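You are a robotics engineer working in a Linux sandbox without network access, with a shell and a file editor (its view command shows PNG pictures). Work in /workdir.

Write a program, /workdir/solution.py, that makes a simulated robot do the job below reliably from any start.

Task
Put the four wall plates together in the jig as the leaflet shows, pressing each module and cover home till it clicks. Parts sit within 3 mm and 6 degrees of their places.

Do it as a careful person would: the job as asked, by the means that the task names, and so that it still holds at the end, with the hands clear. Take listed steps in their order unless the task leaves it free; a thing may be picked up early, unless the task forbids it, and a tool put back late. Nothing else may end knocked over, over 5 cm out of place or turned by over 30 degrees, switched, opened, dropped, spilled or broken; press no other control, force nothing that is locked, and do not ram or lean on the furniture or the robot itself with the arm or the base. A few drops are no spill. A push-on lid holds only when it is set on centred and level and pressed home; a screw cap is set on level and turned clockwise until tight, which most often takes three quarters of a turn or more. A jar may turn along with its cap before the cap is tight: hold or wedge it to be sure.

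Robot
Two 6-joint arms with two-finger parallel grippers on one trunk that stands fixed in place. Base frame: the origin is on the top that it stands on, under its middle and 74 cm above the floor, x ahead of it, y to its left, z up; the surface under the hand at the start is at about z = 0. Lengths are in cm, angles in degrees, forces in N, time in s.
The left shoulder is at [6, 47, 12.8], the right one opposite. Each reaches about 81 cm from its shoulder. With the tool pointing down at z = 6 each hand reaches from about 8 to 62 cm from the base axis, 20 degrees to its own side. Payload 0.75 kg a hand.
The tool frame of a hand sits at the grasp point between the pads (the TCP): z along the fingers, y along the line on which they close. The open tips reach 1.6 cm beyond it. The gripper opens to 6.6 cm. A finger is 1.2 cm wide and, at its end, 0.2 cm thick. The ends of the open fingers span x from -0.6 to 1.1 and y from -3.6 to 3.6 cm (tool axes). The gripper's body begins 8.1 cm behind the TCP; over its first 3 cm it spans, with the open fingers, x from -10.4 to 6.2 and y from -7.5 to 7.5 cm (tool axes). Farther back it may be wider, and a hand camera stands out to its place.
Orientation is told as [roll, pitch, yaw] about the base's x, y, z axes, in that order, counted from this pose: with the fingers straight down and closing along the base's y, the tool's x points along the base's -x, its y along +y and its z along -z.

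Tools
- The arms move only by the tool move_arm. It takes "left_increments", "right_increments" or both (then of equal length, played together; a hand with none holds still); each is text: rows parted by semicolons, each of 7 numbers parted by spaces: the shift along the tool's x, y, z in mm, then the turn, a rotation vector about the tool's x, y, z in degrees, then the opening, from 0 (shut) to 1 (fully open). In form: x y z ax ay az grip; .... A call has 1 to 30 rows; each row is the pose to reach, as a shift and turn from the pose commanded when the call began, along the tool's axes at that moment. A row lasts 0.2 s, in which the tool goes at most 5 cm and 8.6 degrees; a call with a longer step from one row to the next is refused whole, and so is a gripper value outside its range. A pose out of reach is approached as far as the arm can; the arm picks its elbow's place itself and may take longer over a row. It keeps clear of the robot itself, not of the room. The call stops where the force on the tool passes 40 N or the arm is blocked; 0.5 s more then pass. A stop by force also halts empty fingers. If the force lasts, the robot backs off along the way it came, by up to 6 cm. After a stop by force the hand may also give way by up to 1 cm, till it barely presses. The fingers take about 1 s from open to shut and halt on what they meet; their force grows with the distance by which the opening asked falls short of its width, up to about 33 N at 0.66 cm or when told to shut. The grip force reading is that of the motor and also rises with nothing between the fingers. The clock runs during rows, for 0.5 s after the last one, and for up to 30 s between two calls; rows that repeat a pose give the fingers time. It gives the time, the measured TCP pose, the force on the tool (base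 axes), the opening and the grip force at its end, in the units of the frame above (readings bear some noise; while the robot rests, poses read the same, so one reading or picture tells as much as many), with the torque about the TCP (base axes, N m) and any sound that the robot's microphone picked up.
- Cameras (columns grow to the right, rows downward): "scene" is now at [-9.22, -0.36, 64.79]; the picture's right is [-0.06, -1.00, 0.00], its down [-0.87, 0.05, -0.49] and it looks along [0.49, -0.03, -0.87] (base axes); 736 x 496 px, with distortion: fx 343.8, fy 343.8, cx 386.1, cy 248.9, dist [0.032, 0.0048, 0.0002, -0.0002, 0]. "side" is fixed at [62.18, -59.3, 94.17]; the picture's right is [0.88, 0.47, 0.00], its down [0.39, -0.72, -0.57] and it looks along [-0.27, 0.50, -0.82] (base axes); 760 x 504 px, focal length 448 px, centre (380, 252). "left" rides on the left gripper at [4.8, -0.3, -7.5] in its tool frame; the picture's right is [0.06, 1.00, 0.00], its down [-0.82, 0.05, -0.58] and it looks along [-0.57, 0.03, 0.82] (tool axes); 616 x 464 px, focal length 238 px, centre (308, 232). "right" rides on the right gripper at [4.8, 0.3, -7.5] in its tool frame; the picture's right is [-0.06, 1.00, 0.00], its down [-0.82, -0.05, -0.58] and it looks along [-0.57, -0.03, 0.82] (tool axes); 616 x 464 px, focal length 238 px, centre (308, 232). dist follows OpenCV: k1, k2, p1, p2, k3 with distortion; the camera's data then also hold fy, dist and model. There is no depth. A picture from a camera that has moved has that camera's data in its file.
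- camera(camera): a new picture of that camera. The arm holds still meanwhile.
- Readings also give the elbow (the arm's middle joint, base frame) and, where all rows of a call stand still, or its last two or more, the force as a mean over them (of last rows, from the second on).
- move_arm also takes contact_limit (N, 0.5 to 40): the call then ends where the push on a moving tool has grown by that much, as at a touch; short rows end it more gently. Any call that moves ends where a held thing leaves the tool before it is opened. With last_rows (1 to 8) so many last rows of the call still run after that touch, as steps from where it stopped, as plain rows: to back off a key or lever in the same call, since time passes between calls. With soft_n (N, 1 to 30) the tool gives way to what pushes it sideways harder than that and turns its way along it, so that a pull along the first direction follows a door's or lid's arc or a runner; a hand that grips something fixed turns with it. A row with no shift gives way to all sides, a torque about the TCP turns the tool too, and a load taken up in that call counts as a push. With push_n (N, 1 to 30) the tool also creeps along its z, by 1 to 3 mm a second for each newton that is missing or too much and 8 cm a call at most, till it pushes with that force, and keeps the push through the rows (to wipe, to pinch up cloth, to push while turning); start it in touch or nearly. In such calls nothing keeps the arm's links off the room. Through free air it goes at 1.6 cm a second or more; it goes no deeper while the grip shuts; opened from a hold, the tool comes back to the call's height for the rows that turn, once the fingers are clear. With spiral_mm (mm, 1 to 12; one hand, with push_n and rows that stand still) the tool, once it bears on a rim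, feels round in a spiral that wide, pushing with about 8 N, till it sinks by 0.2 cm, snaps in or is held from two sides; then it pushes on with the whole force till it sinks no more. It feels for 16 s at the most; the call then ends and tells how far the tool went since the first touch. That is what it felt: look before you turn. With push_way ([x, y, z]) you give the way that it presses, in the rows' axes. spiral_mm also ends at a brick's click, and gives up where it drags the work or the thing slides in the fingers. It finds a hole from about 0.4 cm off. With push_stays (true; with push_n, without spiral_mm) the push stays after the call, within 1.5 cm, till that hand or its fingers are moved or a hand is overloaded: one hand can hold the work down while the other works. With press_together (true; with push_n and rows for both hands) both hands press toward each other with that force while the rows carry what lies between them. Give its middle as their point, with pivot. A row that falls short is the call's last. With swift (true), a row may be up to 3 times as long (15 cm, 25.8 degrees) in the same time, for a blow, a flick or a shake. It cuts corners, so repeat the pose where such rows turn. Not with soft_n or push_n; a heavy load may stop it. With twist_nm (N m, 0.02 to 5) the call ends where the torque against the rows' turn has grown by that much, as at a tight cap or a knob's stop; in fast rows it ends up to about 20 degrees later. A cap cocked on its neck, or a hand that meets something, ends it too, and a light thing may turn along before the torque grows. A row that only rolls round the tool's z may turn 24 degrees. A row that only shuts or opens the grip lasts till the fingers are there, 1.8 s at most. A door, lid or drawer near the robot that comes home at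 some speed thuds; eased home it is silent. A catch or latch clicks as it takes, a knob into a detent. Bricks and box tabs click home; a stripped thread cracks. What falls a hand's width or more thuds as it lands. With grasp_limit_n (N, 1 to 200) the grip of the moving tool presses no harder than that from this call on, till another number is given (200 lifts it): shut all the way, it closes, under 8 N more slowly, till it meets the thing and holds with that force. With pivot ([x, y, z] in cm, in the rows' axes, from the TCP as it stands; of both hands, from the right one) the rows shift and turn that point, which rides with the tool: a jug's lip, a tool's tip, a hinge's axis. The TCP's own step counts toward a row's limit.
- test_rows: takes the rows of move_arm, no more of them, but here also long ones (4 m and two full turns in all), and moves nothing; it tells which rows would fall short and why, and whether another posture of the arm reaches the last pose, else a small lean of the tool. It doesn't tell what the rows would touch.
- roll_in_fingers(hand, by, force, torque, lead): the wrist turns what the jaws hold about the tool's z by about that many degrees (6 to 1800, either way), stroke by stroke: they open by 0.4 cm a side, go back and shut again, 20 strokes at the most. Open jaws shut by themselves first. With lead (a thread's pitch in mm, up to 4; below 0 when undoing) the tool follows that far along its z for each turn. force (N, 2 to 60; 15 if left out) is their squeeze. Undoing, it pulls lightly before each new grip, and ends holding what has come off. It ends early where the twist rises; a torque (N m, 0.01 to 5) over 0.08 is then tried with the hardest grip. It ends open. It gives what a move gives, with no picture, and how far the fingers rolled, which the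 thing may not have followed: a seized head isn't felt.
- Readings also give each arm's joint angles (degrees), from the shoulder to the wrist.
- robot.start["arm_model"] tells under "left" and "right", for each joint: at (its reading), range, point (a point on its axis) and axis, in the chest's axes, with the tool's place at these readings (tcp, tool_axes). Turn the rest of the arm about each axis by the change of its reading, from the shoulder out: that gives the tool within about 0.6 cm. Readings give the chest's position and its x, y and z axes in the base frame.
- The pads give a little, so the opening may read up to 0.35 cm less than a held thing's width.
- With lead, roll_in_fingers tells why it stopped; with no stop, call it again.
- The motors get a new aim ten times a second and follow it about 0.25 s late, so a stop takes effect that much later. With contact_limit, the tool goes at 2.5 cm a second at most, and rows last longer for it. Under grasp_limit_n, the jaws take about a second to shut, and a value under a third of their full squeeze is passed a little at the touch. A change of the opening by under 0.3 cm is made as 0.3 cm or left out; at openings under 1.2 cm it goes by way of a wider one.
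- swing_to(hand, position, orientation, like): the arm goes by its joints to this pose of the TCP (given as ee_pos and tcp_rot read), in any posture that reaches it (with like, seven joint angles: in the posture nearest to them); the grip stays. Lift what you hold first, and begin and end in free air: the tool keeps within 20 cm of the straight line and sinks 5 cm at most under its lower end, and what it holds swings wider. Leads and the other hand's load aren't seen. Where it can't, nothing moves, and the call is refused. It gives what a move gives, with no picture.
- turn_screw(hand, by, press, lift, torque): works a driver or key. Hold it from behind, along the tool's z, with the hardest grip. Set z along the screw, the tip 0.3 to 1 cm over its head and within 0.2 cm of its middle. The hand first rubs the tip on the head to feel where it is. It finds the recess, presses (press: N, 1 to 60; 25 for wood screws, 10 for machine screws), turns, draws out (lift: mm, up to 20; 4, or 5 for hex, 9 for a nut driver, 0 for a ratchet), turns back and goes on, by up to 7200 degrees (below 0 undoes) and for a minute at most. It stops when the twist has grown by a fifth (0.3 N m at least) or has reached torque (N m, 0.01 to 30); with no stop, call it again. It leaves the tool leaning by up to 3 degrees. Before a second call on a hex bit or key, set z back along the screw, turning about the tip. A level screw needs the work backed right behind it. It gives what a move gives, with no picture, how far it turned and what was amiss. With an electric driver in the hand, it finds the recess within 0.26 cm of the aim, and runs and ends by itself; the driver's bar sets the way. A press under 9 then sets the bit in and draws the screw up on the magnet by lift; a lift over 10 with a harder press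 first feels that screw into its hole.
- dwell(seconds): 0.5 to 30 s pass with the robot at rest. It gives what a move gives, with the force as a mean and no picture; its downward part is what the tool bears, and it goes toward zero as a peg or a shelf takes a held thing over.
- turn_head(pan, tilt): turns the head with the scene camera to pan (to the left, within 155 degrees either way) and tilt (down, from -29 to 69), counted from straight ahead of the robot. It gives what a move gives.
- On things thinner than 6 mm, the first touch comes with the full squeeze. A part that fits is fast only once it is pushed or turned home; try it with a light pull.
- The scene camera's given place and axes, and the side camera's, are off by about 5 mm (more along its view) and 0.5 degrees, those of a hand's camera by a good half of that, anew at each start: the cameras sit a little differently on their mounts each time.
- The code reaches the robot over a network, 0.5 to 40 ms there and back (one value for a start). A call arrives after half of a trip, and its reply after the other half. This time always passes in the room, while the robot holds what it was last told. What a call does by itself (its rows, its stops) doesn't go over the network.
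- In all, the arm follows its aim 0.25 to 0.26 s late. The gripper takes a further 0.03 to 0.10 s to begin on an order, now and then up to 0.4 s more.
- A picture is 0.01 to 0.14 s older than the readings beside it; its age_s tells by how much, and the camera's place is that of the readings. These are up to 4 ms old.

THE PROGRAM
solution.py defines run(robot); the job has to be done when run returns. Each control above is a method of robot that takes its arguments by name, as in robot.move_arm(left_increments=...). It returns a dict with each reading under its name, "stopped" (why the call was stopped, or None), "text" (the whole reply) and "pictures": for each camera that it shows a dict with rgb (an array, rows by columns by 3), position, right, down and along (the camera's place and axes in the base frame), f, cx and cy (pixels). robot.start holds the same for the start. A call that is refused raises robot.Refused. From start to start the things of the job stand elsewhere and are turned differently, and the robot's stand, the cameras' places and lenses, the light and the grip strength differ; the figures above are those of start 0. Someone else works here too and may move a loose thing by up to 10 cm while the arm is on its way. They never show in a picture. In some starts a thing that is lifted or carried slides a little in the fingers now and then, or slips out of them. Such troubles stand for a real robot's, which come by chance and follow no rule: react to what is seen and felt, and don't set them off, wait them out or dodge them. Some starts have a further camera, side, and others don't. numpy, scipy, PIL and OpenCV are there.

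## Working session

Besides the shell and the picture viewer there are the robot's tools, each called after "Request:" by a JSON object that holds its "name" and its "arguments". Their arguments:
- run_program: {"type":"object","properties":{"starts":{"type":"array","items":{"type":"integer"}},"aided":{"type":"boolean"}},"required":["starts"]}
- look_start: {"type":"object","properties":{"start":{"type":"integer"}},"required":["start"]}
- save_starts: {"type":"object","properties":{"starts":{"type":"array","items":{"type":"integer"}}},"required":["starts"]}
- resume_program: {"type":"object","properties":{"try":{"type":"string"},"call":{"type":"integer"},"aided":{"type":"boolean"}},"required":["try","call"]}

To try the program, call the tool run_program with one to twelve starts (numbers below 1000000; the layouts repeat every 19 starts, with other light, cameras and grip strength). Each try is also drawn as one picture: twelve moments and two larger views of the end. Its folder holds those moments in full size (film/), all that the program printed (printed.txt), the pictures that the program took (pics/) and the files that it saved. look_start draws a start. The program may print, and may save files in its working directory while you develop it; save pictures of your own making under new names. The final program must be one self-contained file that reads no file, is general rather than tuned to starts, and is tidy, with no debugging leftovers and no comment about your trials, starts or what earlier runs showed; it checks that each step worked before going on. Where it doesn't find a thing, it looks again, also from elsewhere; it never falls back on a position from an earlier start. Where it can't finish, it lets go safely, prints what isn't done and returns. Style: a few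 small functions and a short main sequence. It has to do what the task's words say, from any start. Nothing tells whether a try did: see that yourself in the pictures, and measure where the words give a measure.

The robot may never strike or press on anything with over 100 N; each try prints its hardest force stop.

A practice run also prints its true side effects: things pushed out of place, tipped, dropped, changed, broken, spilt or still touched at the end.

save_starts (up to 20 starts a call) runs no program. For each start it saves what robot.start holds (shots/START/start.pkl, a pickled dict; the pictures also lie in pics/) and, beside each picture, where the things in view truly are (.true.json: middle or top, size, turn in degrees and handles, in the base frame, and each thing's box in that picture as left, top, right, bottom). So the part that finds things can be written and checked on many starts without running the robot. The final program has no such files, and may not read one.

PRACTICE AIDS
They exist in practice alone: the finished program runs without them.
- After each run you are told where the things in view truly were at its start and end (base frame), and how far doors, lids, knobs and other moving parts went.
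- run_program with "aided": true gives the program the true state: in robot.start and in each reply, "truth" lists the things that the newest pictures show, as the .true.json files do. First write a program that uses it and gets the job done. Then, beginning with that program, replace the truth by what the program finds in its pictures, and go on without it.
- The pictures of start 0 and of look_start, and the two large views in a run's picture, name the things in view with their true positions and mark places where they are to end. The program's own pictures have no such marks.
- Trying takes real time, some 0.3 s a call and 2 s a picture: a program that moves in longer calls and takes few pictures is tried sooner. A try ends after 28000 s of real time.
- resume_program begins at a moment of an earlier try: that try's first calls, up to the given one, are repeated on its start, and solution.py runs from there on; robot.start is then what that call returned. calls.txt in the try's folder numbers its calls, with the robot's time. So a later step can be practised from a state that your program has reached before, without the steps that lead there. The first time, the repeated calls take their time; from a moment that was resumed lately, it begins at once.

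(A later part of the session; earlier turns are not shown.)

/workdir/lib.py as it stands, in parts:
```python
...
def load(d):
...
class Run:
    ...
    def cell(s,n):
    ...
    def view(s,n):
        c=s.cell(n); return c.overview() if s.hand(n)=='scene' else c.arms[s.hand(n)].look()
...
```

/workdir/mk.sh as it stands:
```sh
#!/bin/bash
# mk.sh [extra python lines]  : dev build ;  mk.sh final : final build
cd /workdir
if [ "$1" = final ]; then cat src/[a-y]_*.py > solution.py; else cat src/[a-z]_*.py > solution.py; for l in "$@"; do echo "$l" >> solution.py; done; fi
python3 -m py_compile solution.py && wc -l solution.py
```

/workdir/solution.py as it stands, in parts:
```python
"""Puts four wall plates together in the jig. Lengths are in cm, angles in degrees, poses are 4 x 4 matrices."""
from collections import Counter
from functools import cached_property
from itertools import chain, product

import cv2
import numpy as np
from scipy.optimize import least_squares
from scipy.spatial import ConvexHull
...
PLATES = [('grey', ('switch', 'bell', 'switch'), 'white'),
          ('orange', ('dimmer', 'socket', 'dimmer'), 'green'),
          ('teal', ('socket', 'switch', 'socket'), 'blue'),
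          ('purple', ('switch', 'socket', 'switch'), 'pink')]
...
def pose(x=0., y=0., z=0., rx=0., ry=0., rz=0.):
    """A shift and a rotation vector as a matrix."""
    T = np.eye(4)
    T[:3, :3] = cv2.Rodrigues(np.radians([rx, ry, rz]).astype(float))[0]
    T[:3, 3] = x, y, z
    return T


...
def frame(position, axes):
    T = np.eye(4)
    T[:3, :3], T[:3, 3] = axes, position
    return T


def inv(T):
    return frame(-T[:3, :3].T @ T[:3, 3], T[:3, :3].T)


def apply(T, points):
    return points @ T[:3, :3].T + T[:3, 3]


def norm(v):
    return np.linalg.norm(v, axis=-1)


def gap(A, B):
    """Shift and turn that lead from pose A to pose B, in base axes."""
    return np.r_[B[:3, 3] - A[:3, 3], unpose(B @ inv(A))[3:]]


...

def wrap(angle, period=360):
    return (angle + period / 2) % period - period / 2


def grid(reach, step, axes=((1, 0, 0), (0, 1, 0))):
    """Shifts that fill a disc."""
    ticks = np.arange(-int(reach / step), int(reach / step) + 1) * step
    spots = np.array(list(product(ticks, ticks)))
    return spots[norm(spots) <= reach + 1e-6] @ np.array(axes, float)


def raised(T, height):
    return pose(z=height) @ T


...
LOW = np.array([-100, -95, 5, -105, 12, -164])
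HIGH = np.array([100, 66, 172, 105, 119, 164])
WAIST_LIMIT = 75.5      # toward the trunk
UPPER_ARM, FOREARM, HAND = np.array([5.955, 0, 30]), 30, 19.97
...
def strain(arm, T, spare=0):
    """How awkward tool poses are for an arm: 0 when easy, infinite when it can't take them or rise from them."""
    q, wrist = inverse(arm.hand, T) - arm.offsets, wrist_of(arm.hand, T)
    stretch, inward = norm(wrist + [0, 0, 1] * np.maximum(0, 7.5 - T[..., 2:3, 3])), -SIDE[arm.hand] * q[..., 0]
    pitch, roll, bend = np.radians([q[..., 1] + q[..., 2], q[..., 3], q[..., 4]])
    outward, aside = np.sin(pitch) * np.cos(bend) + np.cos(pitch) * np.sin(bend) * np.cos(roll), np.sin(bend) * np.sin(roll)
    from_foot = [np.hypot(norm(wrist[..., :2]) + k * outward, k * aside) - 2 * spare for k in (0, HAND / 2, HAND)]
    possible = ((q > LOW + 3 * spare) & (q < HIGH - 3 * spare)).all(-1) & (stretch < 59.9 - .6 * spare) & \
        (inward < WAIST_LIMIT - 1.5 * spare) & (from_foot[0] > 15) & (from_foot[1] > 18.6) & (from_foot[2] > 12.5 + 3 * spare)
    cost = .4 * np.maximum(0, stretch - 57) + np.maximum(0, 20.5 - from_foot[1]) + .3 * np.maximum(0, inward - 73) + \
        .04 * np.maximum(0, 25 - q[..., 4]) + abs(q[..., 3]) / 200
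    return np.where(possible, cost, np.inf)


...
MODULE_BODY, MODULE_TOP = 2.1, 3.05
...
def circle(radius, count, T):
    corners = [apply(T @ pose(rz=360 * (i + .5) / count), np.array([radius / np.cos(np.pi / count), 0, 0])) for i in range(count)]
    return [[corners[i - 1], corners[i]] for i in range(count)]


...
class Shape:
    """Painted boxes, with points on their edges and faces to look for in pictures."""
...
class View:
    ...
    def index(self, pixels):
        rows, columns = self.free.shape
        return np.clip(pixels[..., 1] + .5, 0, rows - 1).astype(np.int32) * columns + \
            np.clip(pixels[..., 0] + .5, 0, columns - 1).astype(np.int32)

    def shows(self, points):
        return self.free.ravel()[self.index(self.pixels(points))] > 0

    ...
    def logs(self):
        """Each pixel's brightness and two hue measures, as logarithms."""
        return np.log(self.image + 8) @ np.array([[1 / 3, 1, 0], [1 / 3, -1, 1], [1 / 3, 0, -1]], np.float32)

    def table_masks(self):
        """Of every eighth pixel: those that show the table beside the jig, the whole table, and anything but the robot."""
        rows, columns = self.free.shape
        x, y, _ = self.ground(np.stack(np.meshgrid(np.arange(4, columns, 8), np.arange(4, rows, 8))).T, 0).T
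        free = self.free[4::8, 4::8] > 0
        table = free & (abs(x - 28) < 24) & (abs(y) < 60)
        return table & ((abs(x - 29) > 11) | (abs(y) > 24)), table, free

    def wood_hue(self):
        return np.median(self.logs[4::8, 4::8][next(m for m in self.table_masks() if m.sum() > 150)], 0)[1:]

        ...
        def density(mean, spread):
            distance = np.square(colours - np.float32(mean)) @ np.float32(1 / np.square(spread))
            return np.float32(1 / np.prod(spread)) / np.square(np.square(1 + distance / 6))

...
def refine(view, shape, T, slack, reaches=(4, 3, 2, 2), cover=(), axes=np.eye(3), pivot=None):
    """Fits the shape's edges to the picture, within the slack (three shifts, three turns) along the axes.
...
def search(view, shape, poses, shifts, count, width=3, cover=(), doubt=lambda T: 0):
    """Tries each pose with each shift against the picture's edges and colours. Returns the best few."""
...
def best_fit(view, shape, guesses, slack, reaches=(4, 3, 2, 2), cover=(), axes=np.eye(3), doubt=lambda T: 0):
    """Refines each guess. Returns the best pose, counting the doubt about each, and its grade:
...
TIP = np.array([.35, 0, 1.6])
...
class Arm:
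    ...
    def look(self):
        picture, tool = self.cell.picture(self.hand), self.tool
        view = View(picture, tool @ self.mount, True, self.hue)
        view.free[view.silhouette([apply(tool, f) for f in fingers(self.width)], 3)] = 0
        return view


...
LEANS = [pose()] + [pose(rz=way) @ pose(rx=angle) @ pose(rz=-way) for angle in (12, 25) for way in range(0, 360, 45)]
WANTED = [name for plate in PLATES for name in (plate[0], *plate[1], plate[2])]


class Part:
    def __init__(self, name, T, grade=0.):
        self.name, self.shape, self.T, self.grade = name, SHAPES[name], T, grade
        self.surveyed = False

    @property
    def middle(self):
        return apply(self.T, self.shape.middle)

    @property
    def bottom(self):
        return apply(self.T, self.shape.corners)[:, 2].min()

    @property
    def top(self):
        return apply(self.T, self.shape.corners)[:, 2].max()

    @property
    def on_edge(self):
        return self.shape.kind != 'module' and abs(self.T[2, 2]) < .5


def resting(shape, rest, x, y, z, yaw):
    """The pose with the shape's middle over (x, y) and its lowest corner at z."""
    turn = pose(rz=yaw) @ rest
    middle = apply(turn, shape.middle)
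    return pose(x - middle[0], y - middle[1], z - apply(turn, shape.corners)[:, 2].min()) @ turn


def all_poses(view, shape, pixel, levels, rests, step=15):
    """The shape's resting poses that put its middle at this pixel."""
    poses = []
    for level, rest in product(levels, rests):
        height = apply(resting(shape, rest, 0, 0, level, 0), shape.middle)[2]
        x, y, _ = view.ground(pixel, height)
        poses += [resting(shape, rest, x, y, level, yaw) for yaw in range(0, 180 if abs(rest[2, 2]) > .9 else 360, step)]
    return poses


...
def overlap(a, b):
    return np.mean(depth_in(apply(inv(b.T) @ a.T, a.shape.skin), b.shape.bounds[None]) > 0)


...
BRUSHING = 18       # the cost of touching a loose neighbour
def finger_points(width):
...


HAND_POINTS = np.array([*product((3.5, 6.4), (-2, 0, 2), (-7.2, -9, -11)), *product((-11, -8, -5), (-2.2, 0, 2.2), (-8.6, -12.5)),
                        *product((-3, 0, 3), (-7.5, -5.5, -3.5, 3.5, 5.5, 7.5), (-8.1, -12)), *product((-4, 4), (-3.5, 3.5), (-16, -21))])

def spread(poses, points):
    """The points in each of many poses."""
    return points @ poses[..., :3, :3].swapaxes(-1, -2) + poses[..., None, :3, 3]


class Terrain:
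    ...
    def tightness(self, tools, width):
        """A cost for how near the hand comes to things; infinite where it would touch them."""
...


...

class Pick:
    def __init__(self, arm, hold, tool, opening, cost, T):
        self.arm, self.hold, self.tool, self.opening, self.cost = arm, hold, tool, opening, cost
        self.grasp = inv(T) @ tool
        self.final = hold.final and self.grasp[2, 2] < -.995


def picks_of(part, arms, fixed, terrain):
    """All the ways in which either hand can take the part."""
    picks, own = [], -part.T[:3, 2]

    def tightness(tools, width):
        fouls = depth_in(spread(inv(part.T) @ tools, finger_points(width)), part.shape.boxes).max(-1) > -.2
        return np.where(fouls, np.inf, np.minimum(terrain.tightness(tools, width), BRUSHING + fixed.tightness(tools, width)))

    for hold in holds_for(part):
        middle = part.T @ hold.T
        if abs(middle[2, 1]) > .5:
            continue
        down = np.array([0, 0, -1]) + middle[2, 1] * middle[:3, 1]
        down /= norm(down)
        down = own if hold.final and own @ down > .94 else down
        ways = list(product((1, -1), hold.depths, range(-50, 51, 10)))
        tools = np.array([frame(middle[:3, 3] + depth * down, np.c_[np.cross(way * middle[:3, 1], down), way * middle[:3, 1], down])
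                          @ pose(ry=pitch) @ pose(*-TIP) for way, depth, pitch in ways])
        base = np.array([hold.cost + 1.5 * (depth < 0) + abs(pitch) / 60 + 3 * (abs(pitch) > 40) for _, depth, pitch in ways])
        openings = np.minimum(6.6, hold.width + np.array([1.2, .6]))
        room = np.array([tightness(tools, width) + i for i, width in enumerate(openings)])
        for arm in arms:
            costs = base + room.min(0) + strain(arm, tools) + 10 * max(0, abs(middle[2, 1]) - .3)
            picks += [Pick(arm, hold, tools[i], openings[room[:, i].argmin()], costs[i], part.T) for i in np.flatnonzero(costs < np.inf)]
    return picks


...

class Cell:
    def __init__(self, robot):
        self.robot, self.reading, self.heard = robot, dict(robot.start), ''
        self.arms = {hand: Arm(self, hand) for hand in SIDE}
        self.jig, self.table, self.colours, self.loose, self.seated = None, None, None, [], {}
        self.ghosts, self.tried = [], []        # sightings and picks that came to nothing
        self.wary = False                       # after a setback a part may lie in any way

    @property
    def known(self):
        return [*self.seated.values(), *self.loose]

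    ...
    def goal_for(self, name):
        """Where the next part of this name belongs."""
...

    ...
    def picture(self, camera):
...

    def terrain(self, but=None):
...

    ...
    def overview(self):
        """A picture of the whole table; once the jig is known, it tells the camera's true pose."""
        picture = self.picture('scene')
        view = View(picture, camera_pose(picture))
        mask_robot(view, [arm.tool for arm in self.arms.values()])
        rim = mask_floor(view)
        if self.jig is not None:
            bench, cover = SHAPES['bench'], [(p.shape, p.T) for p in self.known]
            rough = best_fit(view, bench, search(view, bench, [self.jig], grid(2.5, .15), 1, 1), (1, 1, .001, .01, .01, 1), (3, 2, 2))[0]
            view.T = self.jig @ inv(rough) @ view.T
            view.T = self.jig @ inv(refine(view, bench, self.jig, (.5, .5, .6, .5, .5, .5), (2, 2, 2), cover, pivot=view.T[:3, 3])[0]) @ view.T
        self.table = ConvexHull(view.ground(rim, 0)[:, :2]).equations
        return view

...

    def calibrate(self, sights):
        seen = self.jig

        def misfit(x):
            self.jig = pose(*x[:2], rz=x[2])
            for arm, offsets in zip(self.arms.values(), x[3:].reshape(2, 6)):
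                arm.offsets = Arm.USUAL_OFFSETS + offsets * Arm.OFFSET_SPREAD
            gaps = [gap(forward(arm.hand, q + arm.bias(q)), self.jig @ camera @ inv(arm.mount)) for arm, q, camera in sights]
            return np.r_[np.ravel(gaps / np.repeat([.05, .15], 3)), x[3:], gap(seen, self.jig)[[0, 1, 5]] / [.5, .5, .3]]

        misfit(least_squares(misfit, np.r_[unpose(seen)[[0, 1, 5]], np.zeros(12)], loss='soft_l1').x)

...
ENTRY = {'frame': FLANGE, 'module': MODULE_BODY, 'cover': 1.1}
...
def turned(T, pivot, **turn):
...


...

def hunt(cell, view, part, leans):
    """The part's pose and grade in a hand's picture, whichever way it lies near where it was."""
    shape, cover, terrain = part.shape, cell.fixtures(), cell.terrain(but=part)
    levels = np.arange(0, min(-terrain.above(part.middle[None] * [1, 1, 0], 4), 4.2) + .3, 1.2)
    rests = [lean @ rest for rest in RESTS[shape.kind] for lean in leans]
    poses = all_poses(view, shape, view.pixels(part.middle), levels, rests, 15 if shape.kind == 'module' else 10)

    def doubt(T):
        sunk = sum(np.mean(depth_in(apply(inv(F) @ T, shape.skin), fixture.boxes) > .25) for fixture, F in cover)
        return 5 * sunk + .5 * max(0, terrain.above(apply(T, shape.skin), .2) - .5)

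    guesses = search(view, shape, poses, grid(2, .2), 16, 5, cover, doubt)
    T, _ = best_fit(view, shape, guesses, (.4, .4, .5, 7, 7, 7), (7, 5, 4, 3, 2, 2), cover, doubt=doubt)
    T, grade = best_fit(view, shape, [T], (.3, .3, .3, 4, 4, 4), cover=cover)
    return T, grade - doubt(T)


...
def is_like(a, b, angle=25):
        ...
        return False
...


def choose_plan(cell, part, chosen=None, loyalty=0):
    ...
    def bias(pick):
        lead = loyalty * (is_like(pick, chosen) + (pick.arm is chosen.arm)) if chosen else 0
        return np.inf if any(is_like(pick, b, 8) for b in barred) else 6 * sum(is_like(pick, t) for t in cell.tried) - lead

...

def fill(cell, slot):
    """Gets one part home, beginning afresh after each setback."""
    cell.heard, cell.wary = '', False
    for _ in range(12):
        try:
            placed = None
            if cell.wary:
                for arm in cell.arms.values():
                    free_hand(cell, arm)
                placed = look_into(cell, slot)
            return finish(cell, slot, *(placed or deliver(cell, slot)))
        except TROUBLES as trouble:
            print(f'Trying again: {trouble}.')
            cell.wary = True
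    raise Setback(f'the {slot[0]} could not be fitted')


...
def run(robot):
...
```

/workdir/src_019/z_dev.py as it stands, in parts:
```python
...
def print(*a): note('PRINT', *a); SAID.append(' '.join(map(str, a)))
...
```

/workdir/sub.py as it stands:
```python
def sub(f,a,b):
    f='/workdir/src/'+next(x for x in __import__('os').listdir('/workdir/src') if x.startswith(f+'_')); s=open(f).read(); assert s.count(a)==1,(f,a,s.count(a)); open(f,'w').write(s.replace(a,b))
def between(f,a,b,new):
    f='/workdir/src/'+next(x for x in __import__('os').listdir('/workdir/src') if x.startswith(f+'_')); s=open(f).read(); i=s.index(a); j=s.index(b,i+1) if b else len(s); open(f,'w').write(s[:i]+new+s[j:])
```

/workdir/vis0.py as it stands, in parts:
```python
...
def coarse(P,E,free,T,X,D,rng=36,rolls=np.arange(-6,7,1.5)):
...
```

```bash
cd /workdir && python3 - <<'E'
from sub import *
sub('a','''def wrap(angle, period=360):
    return (angle + period / 2) % period - period / 2


''','')
E
./mk.sh final; cp solution.py /tmp/before.py; awk 'length>120 {print FILENAME":"FNR": "$0}' src/[a-y]_*.py
```

```text
1610 solution.py
src/a_geo.py:120:     rise = np.arctan2(norm(wrist[..., :2]), wrist[..., 2]) - np.arctan2(FOREARM * np.sin(bend), upper + FOREARM * cosine)
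src/a_geo.py:133:     outward, aside = np.sin(pitch) * np.cos(bend) + np.cos(pitch) * np.sin(bend) * np.cos(roll), np.sin(bend) * np.sin(roll)
src/a_geo.py:136:         (inward < WAIST_LIMIT - 1.5 * spare) & (from_foot[0] > 15) & (from_foot[1] > 18.6) & (from_foot[2] > 12.5 + 3 * spare)
src/b_shapes.py:30:     corners = [apply(T @ pose(rz=360 * (i + .5) / count), np.array([radius / np.cos(np.pi / count), 0, 0])) for i in range(count)]
src/b_shapes.py:116:     return Shape('plate', painted, [np.add(line, shift) for shape, shift in parts for line in shape.lines + shape.marks], .25)
src/b_shapes.py:144:           'socket': module_shape('black', [line for y in (-1.07, 0, 1.07) for line in circle(.37, 8, pose(0, y, MODULE_TOP))]),
src/b_shapes.py:147:           **{plate[0]: frame_shape(plate[0]) for plate in PLATES}, **{plate[2]: cover_shape(plate[2]) for plate in PLATES},
src/c_view.py:19:             rgb = cv2.undistort(rgb, lens(picture.get('fy', self.f)), np.array(picture['dist'], float), None, lens(self.f))
src/c_view.py:55:         """Of every eighth pixel: those that show the table beside the jig, the whole table, and anything but the robot."""
src/c_view.py:68:         coarse, masks, hue = self.logs[4::8, 4::8], self.table_masks(), self.wood_hue() if self.hue is None else self.hue
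src/c_view.py:70:         wood = np.float32([np.median(coarse[next((m & woody for m in masks if (m & woody).sum() > 150), masks[2]), 0]), *hue])
src/c_view.py:91:                 maps += [lit + dim + sum(density(np.add(top, shade), [.22, *1.3 * spread]) for shade in ((-.35, 0, 0), (-.4, .05, .09)))] * 2
src/c_view.py:189:         return view.index(seen[..., :2] * (np.float32(view.f) / np.maximum(seen[..., 2:], .5)) + view.centre.astype(np.float32))
src/d_hand.py:141:         reply = self.cell.call('swing_to', hand=self.hand, position=T[:3, 3].tolist(), orientation=turn.tolist(), like=like.tolist())
src/d_hand.py:156:         points = [finger_points(self.width), HAND_POINTS] + ([apply(inv(self.grasp), self.held.shape.skin)] if self.held else [])
src/e_find.py:48:         poses += [resting(shape, rest, x, y, level, yaw) for yaw in range(0, 180 if abs(rest[2, 2]) > .9 else 360, step)]
src/e_find.py:76:     poses = all_poses(view, shape, pixel, levels_under(view, pixel, jig, shape.kind), rests, 15 if shape.kind == 'module' else 10)
src/e_find.py:120:             if part.name in names and part.grade > (1.3 if view.near else .75) and all(overlap(part, p) < .25 for p in others + found):
src/e_find.py:134:     for name, paints in (('bell', ['red']), ('dimmer', ['yellow']), ('switch', ['white']), ('socket', ['black', 'body'])):
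src/f_plan.py:16: HAND_POINTS = np.array([*product((3.5, 6.4), (-2, 0, 2), (-7.2, -9, -11)), *product((-11, -8, -5), (-2.2, 0, 2.2), (-8.6, -12.5)),
src/f_plan.py:17:                         *product((-3, 0, 3), (-7.5, -5.5, -3.5, 3.5, 5.5, 7.5), (-8.1, -12)), *product((-4, 4), (-3.5, 3.5), (-16, -21))])
src/f_plan.py:45:             self.grown[reach] = cv2.dilate(self.heights, cv2.getStructuringElement(cv2.MORPH_ELLIPSE, (2 * reach + 1,) * 2))
src/f_plan.py:96:         return np.where(fouls, np.inf, np.minimum(terrain.tightness(tools, width), BRUSHING + fixed.tightness(tools, width)))
src/f_plan.py:106:         tools = np.array([frame(middle[:3, 3] + depth * down, np.c_[np.cross(way * middle[:3, 1], down), way * middle[:3, 1], down])
src/f_plan.py:108:         base = np.array([hold.cost + 1.5 * (depth < 0) + abs(pitch) / 60 + 3 * (abs(pitch) > 40) for _, depth, pitch in ways])
src/f_plan.py:113:             picks += [Pick(arm, hold, tools[i], openings[room[:, i].argmin()], costs[i], part.T) for i in np.flatnonzero(costs < np.inf)]
src/f_plan.py:131:         self.jig, self.arms, self.shape, self.goal = cell.jig, list(cell.arms.values()), part.shape, cell.goal_for(part.name)
src/f_plan.py:153:             sites[:, :3, :3], sites[:, :3, 3] = Rotation.from_euler('z', yaw[:, None], degrees=True).as_matrix(), np.c_[x, y, z]
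src/f_plan.py:184:             found += [(cost[i], tools[best[i]], sites[best[i]] @ home) for i in np.argsort(cost)[:count] if cost[i] < np.inf]
src/f_plan.py:212:         plans = [(p.cost + strain(p.arm, seat_tool(self.goal, p.grasp)), p, None, None) for p in picks if p.final and p.arm in self.seaters]
src/g_cell.py:81:             rough = best_fit(view, bench, search(view, bench, [self.jig], grid(2.5, .15), 1, 1), (1, 1, .001, .01, .01, 1), (3, 2, 2))[0]
src/g_cell.py:83:             view.T = self.jig @ inv(refine(view, bench, self.jig, (.5, .5, .6, .5, .5, .5), (2, 2, 2), cover, pivot=view.T[:3, 3])[0]) @ view.T
src/g_cell.py:102:         """Looks at the jig from all round. Returns the arm, its joints and the camera's pose to the jig for each look."""
src/g_cell.py:109:             turns = [view.T @ pose(0, 0, 0, *turn) @ inv(view.T) @ self.jig for turn in product((-5, 0, 5), (-5, 0, 5), range(-8, 9, 2))]
src/g_cell.py:127:             gaps = [gap(forward(arm.hand, q + arm.bias(q)), self.jig @ camera @ inv(arm.mount)) for arm, q, camera in sights]
src/g_cell.py:128:             return np.r_[np.ravel(gaps / np.repeat([.05, .15], 3)), x[3:], gap(seen, self.jig)[[0, 1, 5]] / [.5, .5, .3]]
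src/h_skills.py:19:     poses = [pose(*ray * rise / ray[2]) @ turned(part.T, middle, rz=yaw) for yaw in yaws for rise in ((0,) if flat else (-.5, 0, .5))]
src/h_skills.py:21:     return best_fit(view, part.shape, guesses, (.3, .3, .1, 1.5, 1.5, 5) if flat else (.3, .3, .3, 4, 4, 5), (5, 4, 3, 2, 2), cover)
src/h_skills.py:57:         if other is not part and norm(other.middle - part.middle) < 13 and view.shows(apply(other.T, other.shape.edge)).mean() > .5:
src/h_skills.py:80:         return np.inf if any(is_like(pick, b, 8) for b in barred) else 6 * sum(is_like(pick, t) for t in cell.tried) - lead
src/h_skills.py:142:     """Finds how the part sits in the fingers; where that is not clear, it is taken to sit as before. Returns the picture."""
src/h_skills.py:155:     guesses = [expected] + search(view, part.shape, [expected], shifts, 1, 3, cover) + search(view, part.shape, poses, shifts, 6, 3, cover)
src/h_skills.py:198:     found, grade = best_fit(view, shape, guesses, (.3, .3, .04, .3, .3, 1), cover=cover, doubt=lambda F: .2 * norm(gap(T, F)[:3]))
src/h_skills.py:253:     guesses = search(view, shape, [raised(part.T, z) for z in np.arange(0, ENTRY[shape.kind] + .2, .2)], grid(.4, .08), 5, 3, cover)
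src/h_skills.py:279:         cell.ghosts += [part] * (part.shape.kind == 'cover')        # a module would take its frame along if it were lifted
src/h_skills.py:339:     undone = [f'{name} {SHAPES[name].kind} in pocket {pocket + 1}' for name, pocket, row in steps() if (name, pocket, row) not in cell.seated]
```

```bash
cd /workdir && python3 - <<'E'
from sub import *
sub('a','''"""Puts four wall plates together in the jig. Lengths are in cm, angles in degrees, poses are 4 x 4 matrices."""''',
'''"""Puts four wall plates together in the jig.

The robot first finds the jig and learns from it how its arms and cameras err. Then, part by part, it finds the part by
fitting its shape to the pictures, turns it face up if need be, lowers it into its place under the hand's camera and
presses it until it clicks. The main sequence is at the end.

Lengths are in cm, angles in degrees, poses are 4 x 4 matrices.
"""''')
sub('a',"    rise = np.arctan2(norm(wrist[..., :2]), wrist[..., 2]) - np.arctan2(FOREARM * np.sin(bend), upper + FOREARM * cosine)",
"    rise = np.arctan2(norm(wrist[..., :2]), wrist[..., 2])\n    rise = rise - np.arctan2(FOREARM * np.sin(bend), upper + FOREARM * cosine)")
sub('a',"    outward, aside = np.sin(pitch) * np.cos(bend) + np.cos(pitch) * np.sin(bend) * np.cos(roll), np.sin(bend) * np.sin(roll)",
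"    outward = np.sin(pitch) * np.cos(bend) + np.cos(pitch) * np.sin(bend) * np.cos(roll)\n    aside = np.sin(bend) * np.sin(roll)")
sub('a',"""    possible = ((q > LOW + 3 * spare) & (q < HIGH - 3 * spare)).all(-1) & (stretch < 59.9 - .6 * spare) & \\
        (inward < WAIST_LIMIT - 1.5 * spare) & (from_foot[0] > 15) & (from_foot[1] > 18.6) & (from_foot[2] > 12.5 + 3 * spare)
""","""    in_range = ((q > LOW + 3 * spare) & (q < HIGH - 3 * spare)).all(-1) & (inward < WAIST_LIMIT - 1.5 * spare)
    off_foot = (from_foot[0] > 15) & (from_foot[1] > 18.6) & (from_foot[2] > 12.5 + 3 * spare)
""")
sub('a',"np.where(possible, cost, np.inf)","np.where(in_range & off_foot & (stretch < 59.9 - .6 * spare), cost, np.inf)")
sub('b',"    corners = [apply(T @ pose(rz=360 * (i + .5) / count), np.array([radius / np.cos(np.pi / count), 0, 0])) for i in range(count)]",
"    corner = np.array([radius / np.cos(np.pi / count), 0, 0])\n    corners = [apply(T @ pose(rz=360 * (i + .5) / count), corner) for i in range(count)]")
sub('b',"    return Shape('plate', painted, [np.add(line, shift) for shape, shift in parts for line in shape.lines + shape.marks], .25)",
"    lines = [np.add(line, shift) for shape, shift in parts for line in shape.lines + shape.marks]\n    return Shape('plate', painted, lines, .25)")
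sub('b',"[line for y in (-1.07, 0, 1.07) for line in circle(.37, 8, pose(0, y, MODULE_TOP))]","[e for y in (-1.07, 0, 1.07) for e in circle(.37, 8, pose(0, y, MODULE_TOP))]")
sub('b',"for plate in PLATES}, **{plate[2]","for plate in PLATES},\n          **{plate[2]")
sub('c',"            rgb = cv2.undistort(rgb, lens(picture.get('fy', self.f)), np.array(picture['dist'], float), None, lens(self.f))",
"            distortion = np.array(picture['dist'], float)\n            rgb = cv2.undistort(rgb, lens(picture.get('fy', self.f)), distortion, None, lens(self.f))")
sub('c',"those that show the table beside the jig, the whole table, and anything but the robot.","those that show the table beside the jig, the whole table, and all but the robot.")
sub('c',"        coarse, masks, hue = self.logs[4::8, 4::8], self.table_masks(), self.wood_hue() if self.hue is None else self.hue",
"        coarse, masks = self.logs[4::8, 4::8], self.table_masks()\n        hue = self.wood_hue() if self.hue is None else self.hue")
sub('c',"        wood = np.float32([np.median(coarse[next((m & woody for m in masks if (m & woody).sum() > 150), masks[2]), 0]), *hue])",
"        bare = next((m & woody for m in masks if (m & woody).sum() > 150), masks[2])\n        wood = np.float32([np.median(coarse[bare, 0]), *hue])")
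sub('c',"                maps += [lit + dim + sum(density(np.add(top, shade), [.22, *1.3 * spread]) for shade in ((-.35, 0, 0), (-.4, .05, .09)))] * 2",
"                shaded = [density(np.add(top, s), [.22, *1.3 * spread]) for s in ((-.35, 0, 0), (-.4, .05, .09))]\n                maps += [lit + dim + sum(shaded)] * 2")
sub('c',"        return view.index(seen[..., :2] * (np.float32(view.f) / np.maximum(seen[..., 2:], .5)) + view.centre.astype(np.float32))",
"        scale = np.float32(view.f) / np.maximum(seen[..., 2:], .5)\n        return view.index(seen[..., :2] * scale + view.centre.astype(np.float32))")
sub('d',"orientation=turn.tolist(), like=like.tolist())","orientation=turn.tolist(),\n                               like=like.tolist())")
sub('d',"        points = [finger_points(self.width), HAND_POINTS] + ([apply(inv(self.grasp), self.held.shape.skin)] if self.held else [])",
"        points = [finger_points(self.width), HAND_POINTS]\n        if self.held:\n            points.append(apply(inv(self.grasp), self.held.shape.skin))")
sub('e',"        poses += [resting(shape, rest, x, y, level, yaw) for yaw in range(0, 180 if abs(rest[2, 2]) > .9 else 360, step)]",
"        yaws = range(0, 180 if abs(rest[2, 2]) > .9 else 360, 15 if shape.kind == 'module' else 10)\n        poses += [resting(shape, rest, x, y, level, yaw) for yaw in yaws]")
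sub('e',"def all_poses(view, shape, pixel, levels, rests, step=15):","def all_poses(view, shape, pixel, levels, rests):")
sub('e',"shape.kind), rests, 15 if shape.kind == 'module' else 10)","shape.kind), rests)")
sub('h',"levels, rests, 15 if shape.kind == 'module' else 10)","levels, rests)")
sub('e',"            if part.name in names and part.grade > (1.3 if view.near else .75) and all(overlap(part, p) < .25 for p in others + found):",
"            believed = part.grade > (1.3 if view.near else .75)\n            if part.name in names and believed and all(overlap(part, p) < .25 for p in others + found):")
sub('e',"(('bell', ['red']), ('dimmer', ['yellow']), ('switch', ['white']), ('socket', ['black', 'body'])):","TELLTALE_PAINTS.items():")
sub('e',"WANTED = [","TELLTALE_PAINTS = {'bell': ['red'], 'dimmer': ['yellow'], 'switch': ['white'], 'socket': ['black', 'body']}\nWANTED = [")
sub('e',"class Part:\n","class Part:\n    \"\"\"A frame, module or cover, its pose, and the grade of the fit that gave it.\"\"\"\n\n")
between('f',"HAND_POINTS = ","\n\n\ndef spread","""HAND_POINTS = np.array([*product((3.5, 6.4), (-2, 0, 2), (-7.2, -9, -11)),
                        *product((-11, -8, -5), (-2.2, 0, 2.2), (-8.6, -12.5)),
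                        *product((-3, 0, 3), (-7.5, -5.5, -3.5, 3.5, 5.5, 7.5), (-8.1, -12)),
                        *product((-4, 4), (-3.5, 3.5), (-16, -21))])""")
sub('f',"            self.grown[reach] = cv2.dilate(self.heights, cv2.getStructuringElement(cv2.MORPH_ELLIPSE, (2 * reach + 1,) * 2))",
"            disc = cv2.getStructuringElement(cv2.MORPH_ELLIPSE, (2 * reach + 1,) * 2)\n            self.grown[reach] = cv2.dilate(self.heights, disc)")
sub('f',"        return np.where(fouls, np.inf, np.minimum(terrain.tightness(tools, width), BRUSHING + fixed.tightness(tools, width)))",
"        cost = np.minimum(terrain.tightness(tools, width), BRUSHING + fixed.tightness(tools, width))\n        return np.where(fouls, np.inf, cost)")
between('f',"        ways = list(product((1, -1), hold.depths","        openings =","""        ways = list(product((middle[:3, 1], -middle[:3, 1]), hold.depths, range(-50, 51, 10)))
        tools = np.array([frame(middle[:3, 3] + depth * down, np.c_[np.cross(across, down), across, down])
                          @ pose(ry=pitch) @ pose(*-TIP) for across, depth, pitch in ways])
        base = np.array([hold.cost + 1.5 * (depth < 0) + abs(pitch) / 60 + 3 * (abs(pitch) > 40)
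                         for _, depth, pitch in ways])
""")
sub('f',"costs[i], part.T) for i in np.flatnonzero","costs[i], part.T)\n                      for i in np.flatnonzero")
sub('f',"        self.jig, self.arms, self.shape, self.goal = cell.jig, list(cell.arms.values()), part.shape, cell.goal_for(part.name)",
"        self.jig, self.arms = cell.jig, list(cell.arms.values())\n        self.shape, self.goal = part.shape, cell.goal_for(part.name)")
sub('f',"            sites[:, :3, :3], sites[:, :3, 3] = Rotation.from_euler('z', yaw[:, None], degrees=True).as_matrix(), np.c_[x, y, z]",
"            sites[:, :3, :3] = Rotation.from_euler('z', yaw[:, None], degrees=True).as_matrix()\n            sites[:, :3, 3] = np.c_[x, y, z]")
sub('f',"sites[best[i]] @ home) for i in np.argsort","sites[best[i]] @ home)\n                      for i in np.argsort")
sub('f',"p, None, None) for p in picks if p.final","p, None, None)\n                 for p in picks if p.final")
sub('f',"class Pick:\n","class Pick:\n    \"\"\"An arm's pose for a hold; it is final if the part can go from there straight into the jig.\"\"\"\n\n")
sub('g',"class Cell:\n","class Cell:\n    \"\"\"The robot, the jig, and the parts that lie loose or are fitted.\"\"\"\n\n")
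between('g',"            rough = best_fit(","        self.table =","""            guesses = search(view, bench, [self.jig], grid(2.5, .15), 1, 1)
            rough, _ = best_fit(view, bench, guesses, (1, 1, .001, .01, .01, 1), (3, 2, 2))
            view.T = self.jig @ inv(rough) @ view.T
            fine, _ = refine(view, bench, self.jig, (.5, .5, .6, .5, .5, .5), (2, 2, 2), cover, pivot=view.T[:3, 3])
            view.T = self.jig @ inv(fine) @ view.T
""")
sub('g',"Returns the arm, its joints and the camera's pose to the jig for each look.","For each look, returns the arm, its joints and the camera's pose to it.")
sub('g',"@ self.jig for turn in product","@ self.jig\n                     for turn in product")
sub('g',"inv(arm.mount)) for arm, q, camera in sights]","inv(arm.mount))\n                    for arm, q, camera in sights]")
sub('g',"            return np.r_[np.ravel(gaps / np.repeat([.05, .15], 3)), x[3:], gap(seen, self.jig)[[0, 1, 5]] / [.5, .5, .3]]",
"            drift = gap(seen, self.jig)[[0, 1, 5]] / [.5, .5, .3]\n            return np.r_[np.ravel(gaps / np.repeat([.05, .15], 3)), x[3:], drift]")
sub('g',"    def calibrate(self, sights):\n","    def calibrate(self, sights):\n        \"\"\"Fits the jig's place and the joints' offsets to what the hands' cameras saw.\"\"\"\n")
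between('h',"    poses = [pose(*ray * rise","\n\n\ndef hunt","""    rises, slack = ((0,), (.3, .3, .1, 1.5, 1.5, 5)) if flat else ((-.5, 0, .5), (.3, .3, .3, 4, 4, 5))
    poses = [pose(*ray * rise / ray[2]) @ turned(part.T, middle, rz=yaw) for yaw, rise in product(yaws, rises)]
    guesses = search(view, part.shape, poses, grid(reach, .12), 3 if flat else 5, 3, cover)
    return best_fit(view, part.shape, guesses, slack, (5, 4, 3, 2, 2), cover)""")
sub('h',"        if other is not part and norm(other.middle - part.middle) < 13 and view.shows(apply(other.T, other.shape.edge)).mean() > .5:",
"        in_sight = view.shows(apply(other.T, other.shape.edge)).mean() > .5\n        if other is not part and norm(other.middle - part.middle) < 13 and in_sight:")
sub('h',"""        lead = loyalty * (is_like(pick, chosen) + (pick.arm is chosen.arm)) if chosen else 0
        return np.inf if any(is_like(pick, b, 8) for b in barred) else 6 * sum(is_like(pick, t) for t in cell.tried) - lead""",
"""        if any(is_like(pick, b, 8) for b in barred):
            return np.inf
        lead = loyalty * (is_like(pick, chosen) + (pick.arm is chosen.arm)) if chosen else 0
        return 6 * sum(is_like(pick, t) for t in cell.tried) - lead""")
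sub('h',"where that is not clear, it is taken to sit as before. Returns the picture.","if that is unclear, it is taken to sit as before. Returns the view.")
sub('h',"shifts, 1, 3, cover) + search(view, part.shape, poses, shifts, 6, 3, cover)","shifts, 1, 3, cover)\n    guesses += search(view, part.shape, poses, shifts, 6, 3, cover)")
sub('h',"(.3, .3, .04, .3, .3, 1), cover=cover, doubt=","(.3, .3, .04, .3, .3, 1), cover=cover,\n                            doubt=")
sub('h',"    guesses = search(view, shape, [raised(part.T, z) for z in np.arange(0, ENTRY[shape.kind] + .2, .2)], grid(.4, .08), 5, 3, cover)",
"    poses = [raised(part.T, z) for z in np.arange(0, ENTRY[shape.kind] + .2, .2)]\n    guesses = search(view, shape, poses, grid(.4, .08), 5, 3, cover)")
sub('h',"        cell.ghosts += [part] * (part.shape.kind == 'cover')        # a module would take its frame along if it were lifted",
"        if part.shape.kind == 'cover':      # a cover may be taken off again; a module would take its frame along\n            cell.ghosts.append(part)")
sub('h',"pocket {pocket + 1}' for name, pocket","pocket {pocket + 1}'\n              for name, pocket")
sub('h',"def fill(cell, slot):","# ---------------------------------------------------------------- the main sequence\n\ndef fill(cell, slot):")
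E
./mk.sh final; awk 'length>120 {print FILENAME":"FNR": "$0}' src/[a-y]_*.py; cat /tmp/s10.py; grep -n "all_poses" *.py src/*.py | grep -v solution.py
```

```text
1666 solution.py
src/b_shapes.py:146:           'socket': module_shape('black', [e for y in (-1.07, 0, 1.07) for e in circle(.37, 8, pose(0, y, MODULE_TOP))]),
import sys; sys.path.insert(0,'/workdir')
from lib import *
for r in sys.argv[1:]:
    R=(recal(Run(r)) if r<"010" else Run(r)); n=min(k for k in R.files if k>38 and R.hand(k)=='scene'); c=R.cell(n); c.loose=[]; c.park=lambda but=None:None; t=time.time(); c.survey(); t=time.time()-t; errs=[]
    D=[]
    for tr in R.log[n-1][2]['truth']:
        q=[p for p in c.loose if p.name==truename(tr)]
        if not q: errs.append((truename(tr),'missing')); continue
        p=min(q,key=lambda p:norm(p.middle-tr['centre'])); T=truepose(tr); a=min(norm(gap(p.T,T@U)[3:]) for U in(np.eye(4),HALF_TURN)); d=p.middle-tr['centre']; D.append(d)
        if norm(d)>1.2 or a>15 or abs(d[2])>.5: errs.append((p.name,d.round(1),round(a)))
    print(r,len(c.loose),'%.1fs'%t,np.median(D,0),'low',[(p.name,round(float(p.grade),2)) for p in sorted(c.loose,key=lambda p:p.grade)[:3]],errs)
src/e_find.py:45:def all_poses(view, shape, pixel, levels, rests):
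src/e_find.py:80:    poses = all_poses(view, shape, pixel, levels_under(view, pixel, jig, shape.kind), rests)
src/h_skills.py:30:    poses = all_poses(view, shape, view.pixels(part.middle), levels, rests)
```

```bash
cd /workdir && python3 - <<'E'
from sub import *
sub('b',"[e for y in (-1.07, 0, 1.07) for e in circle(.37, 8, pose(0, y, MODULE_TOP))]),","[line for y in (-1.07, 0, 1.07)\n                                           for line in circle(.37, 8, pose(0, y, MODULE_TOP))]),")
E
./mk.sh final; cat lib.py | head -40; ls runs/019_start7612 runs/019_start7612/pics | head -20; nproc
```

```text
1667 solution.py
import glob,os,sys,pickle,time,json
for f in sorted(glob.glob('/workdir/src/[a-y]_*.py')): exec(compile(open(f).read(),f,'exec'))
np.set_printoptions(precision=2,suppress=True,linewidth=200)
def sheet(ims,cols,out='/workdir/tmp/a.png',scale=1):
    ims=[cv2.resize(np.ascontiguousarray(i),None,fx=scale,fy=scale,interpolation=cv2.INTER_CUBIC if scale>1 else cv2.INTER_AREA) for i in ims]
    h=max(i.shape[0] for i in ims); w=max(i.shape[1] for i in ims)
    S=np.zeros((h*((len(ims)+cols-1)//cols),w*cols,3),np.uint8)
    for k,i in enumerate(ims): S[k//cols*h:k//cols*h+i.shape[0],k%cols*w:k%cols*w+i.shape[1]]=i
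    cv2.imwrite(out,S[:,:,::-1])
def load(d):
    S,log=pickle.load(open(d+'/log.pkl','rb')); last=dict(S); out=[]
    files=sorted(f for f in glob.glob(d+'/pics/*.png') if not os.path.basename(f).startswith('000')); k=0
    for n,kw,r in log:
        if n=='camera':
            P=r['pictures'][kw['camera']]; P['rgb']=cv2.imread(files[k])[:,:,::-1].copy(); k+=1
            out.append(dict(cam=kw['camera'],pic=P,read=dict(last),truth=r.get('truth'),about=r.get('about')))
        else: last.update(r)
    return S,log,out
def camT(P):
    u,_,v=np.linalg.svd(np.array([P['right'],P['down'],P['along']]).T); return frame(P['position'],u@v)
def draw(v,things,scale=2,crop=None,flip=False,text=None):
    im=cv2.resize((255*(v.rgb/255.)**.8).astype(np.uint8),None,fx=scale,fy=scale,interpolation=cv2.INTER_CUBIC)
    for t in things:
        sh,T=t[:2]; col=t[2] if len(t)>2 else (255,0,0)
        for u in v.edges_of(sh,T)[1]:
            if abs(u).max()<3000: cv2.circle(im,tuple(np.round(((u+.5)*scale-.5)*4).astype(int)),3,col,-1,cv2.LINE_AA,2)
    if crop is not None:
        c=np.maximum(np.array(crop)*scale,0).astype(int); im=im[c[1]:c[3],c[0]:c[2]]
    im=np.ascontiguousarray(im[::-1,::-1] if flip else im)
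    if text: cv2.putText(im,text,(3,14),0,.45,(0,0,255),1,cv2.LINE_AA)
    return im
def truename(t):
    w=t['name'].split(); return w[1] if w[1] in('switch','bell','dimmer','socket') else w[0]
def truepose(t):
    n=truename(t); sh=SHAPES[n]; c=t['centre']
    if sh.kind=='module': R=pose(rz=t['yaw']-90)@pose(ry=85 if t['tilt']>45 else 0)
    else: R=pose(rz=t['yaw']+90)
    return pose(*c)@R@pose(*-sh.middle)
def rd(h,r): return frame(r[h+'_ee_pos'],Rotation.from_euler('xyz',r[h+'_tcp_rot'],degrees=True).as_matrix())@DOWN
def q6(h,q7):
runs/019_start7612:
calls.txt
film
film.png
log.pkl
notes.pkl
notes.txt
pics
printed.txt
solution.py

runs/019_start7612/pics:
000_left.json
000_left.png
000_right.json
000_right.png
000_scene.json
000_scene.png
000_side.json
000_side.png
2
```

```bash
cd /workdir && cat > replay.py <<'E'
import sys,glob,os,pickle,cv2,numpy as np,re
d=sys.argv[1]; S,log=pickle.load(open(d+'/log.pkl','rb'))
files=sorted((f for f in glob.glob(d+'/pics/*.png') if not os.path.basename(f).startswith('000')),key=lambda f:int(os.path.basename(f).split('_')[0]))
class R:
    start=S; i=0; k=0; worst=0
    class Refused(Exception): pass
    def __getattr__(s,name):
        def call(**kw):
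            n,k0,r=log[R.i]; R.i+=1
            num=lambda k:np.array([float(x) for x in re.findall(r'-?\d+\.?\d*(?:e-?\d+)?',str(k))])
            a,b=num(kw),num(k0)
            if n!=name or a.shape!=b.shape: print('DIVERGED at',R.i,n,name,a.shape,b.shape); sys.exit()
            if len(a): R.worst=max(R.worst,abs(a-b).max())
            if 'refused' in r: raise R.Refused(r['refused'])
            if n=='camera': r['pictures'][kw['camera']]['rgb']=cv2.imread(files[R.k])[:,:,::-1].copy(); R.k+=1
            return r
        return call
import solution; solution.run(R()); print(d,R.i,len(log),'worst',R.worst)
E
(OMP_NUM_THREADS=1 timeout 550 python3 replay.py runs/019_start7612 & OMP_NUM_THREADS=1 timeout 550 python3 replay.py runs/019_start7615; wait)
```

```text
Trying again: the socket is not where it was.
All four wall plates are together.
runs/019_start7612 921 921 worst 0
Trying again: the dimmer is not where it was.
All four wall plates are together.
runs/019_start7615 992 992 worst 0
```

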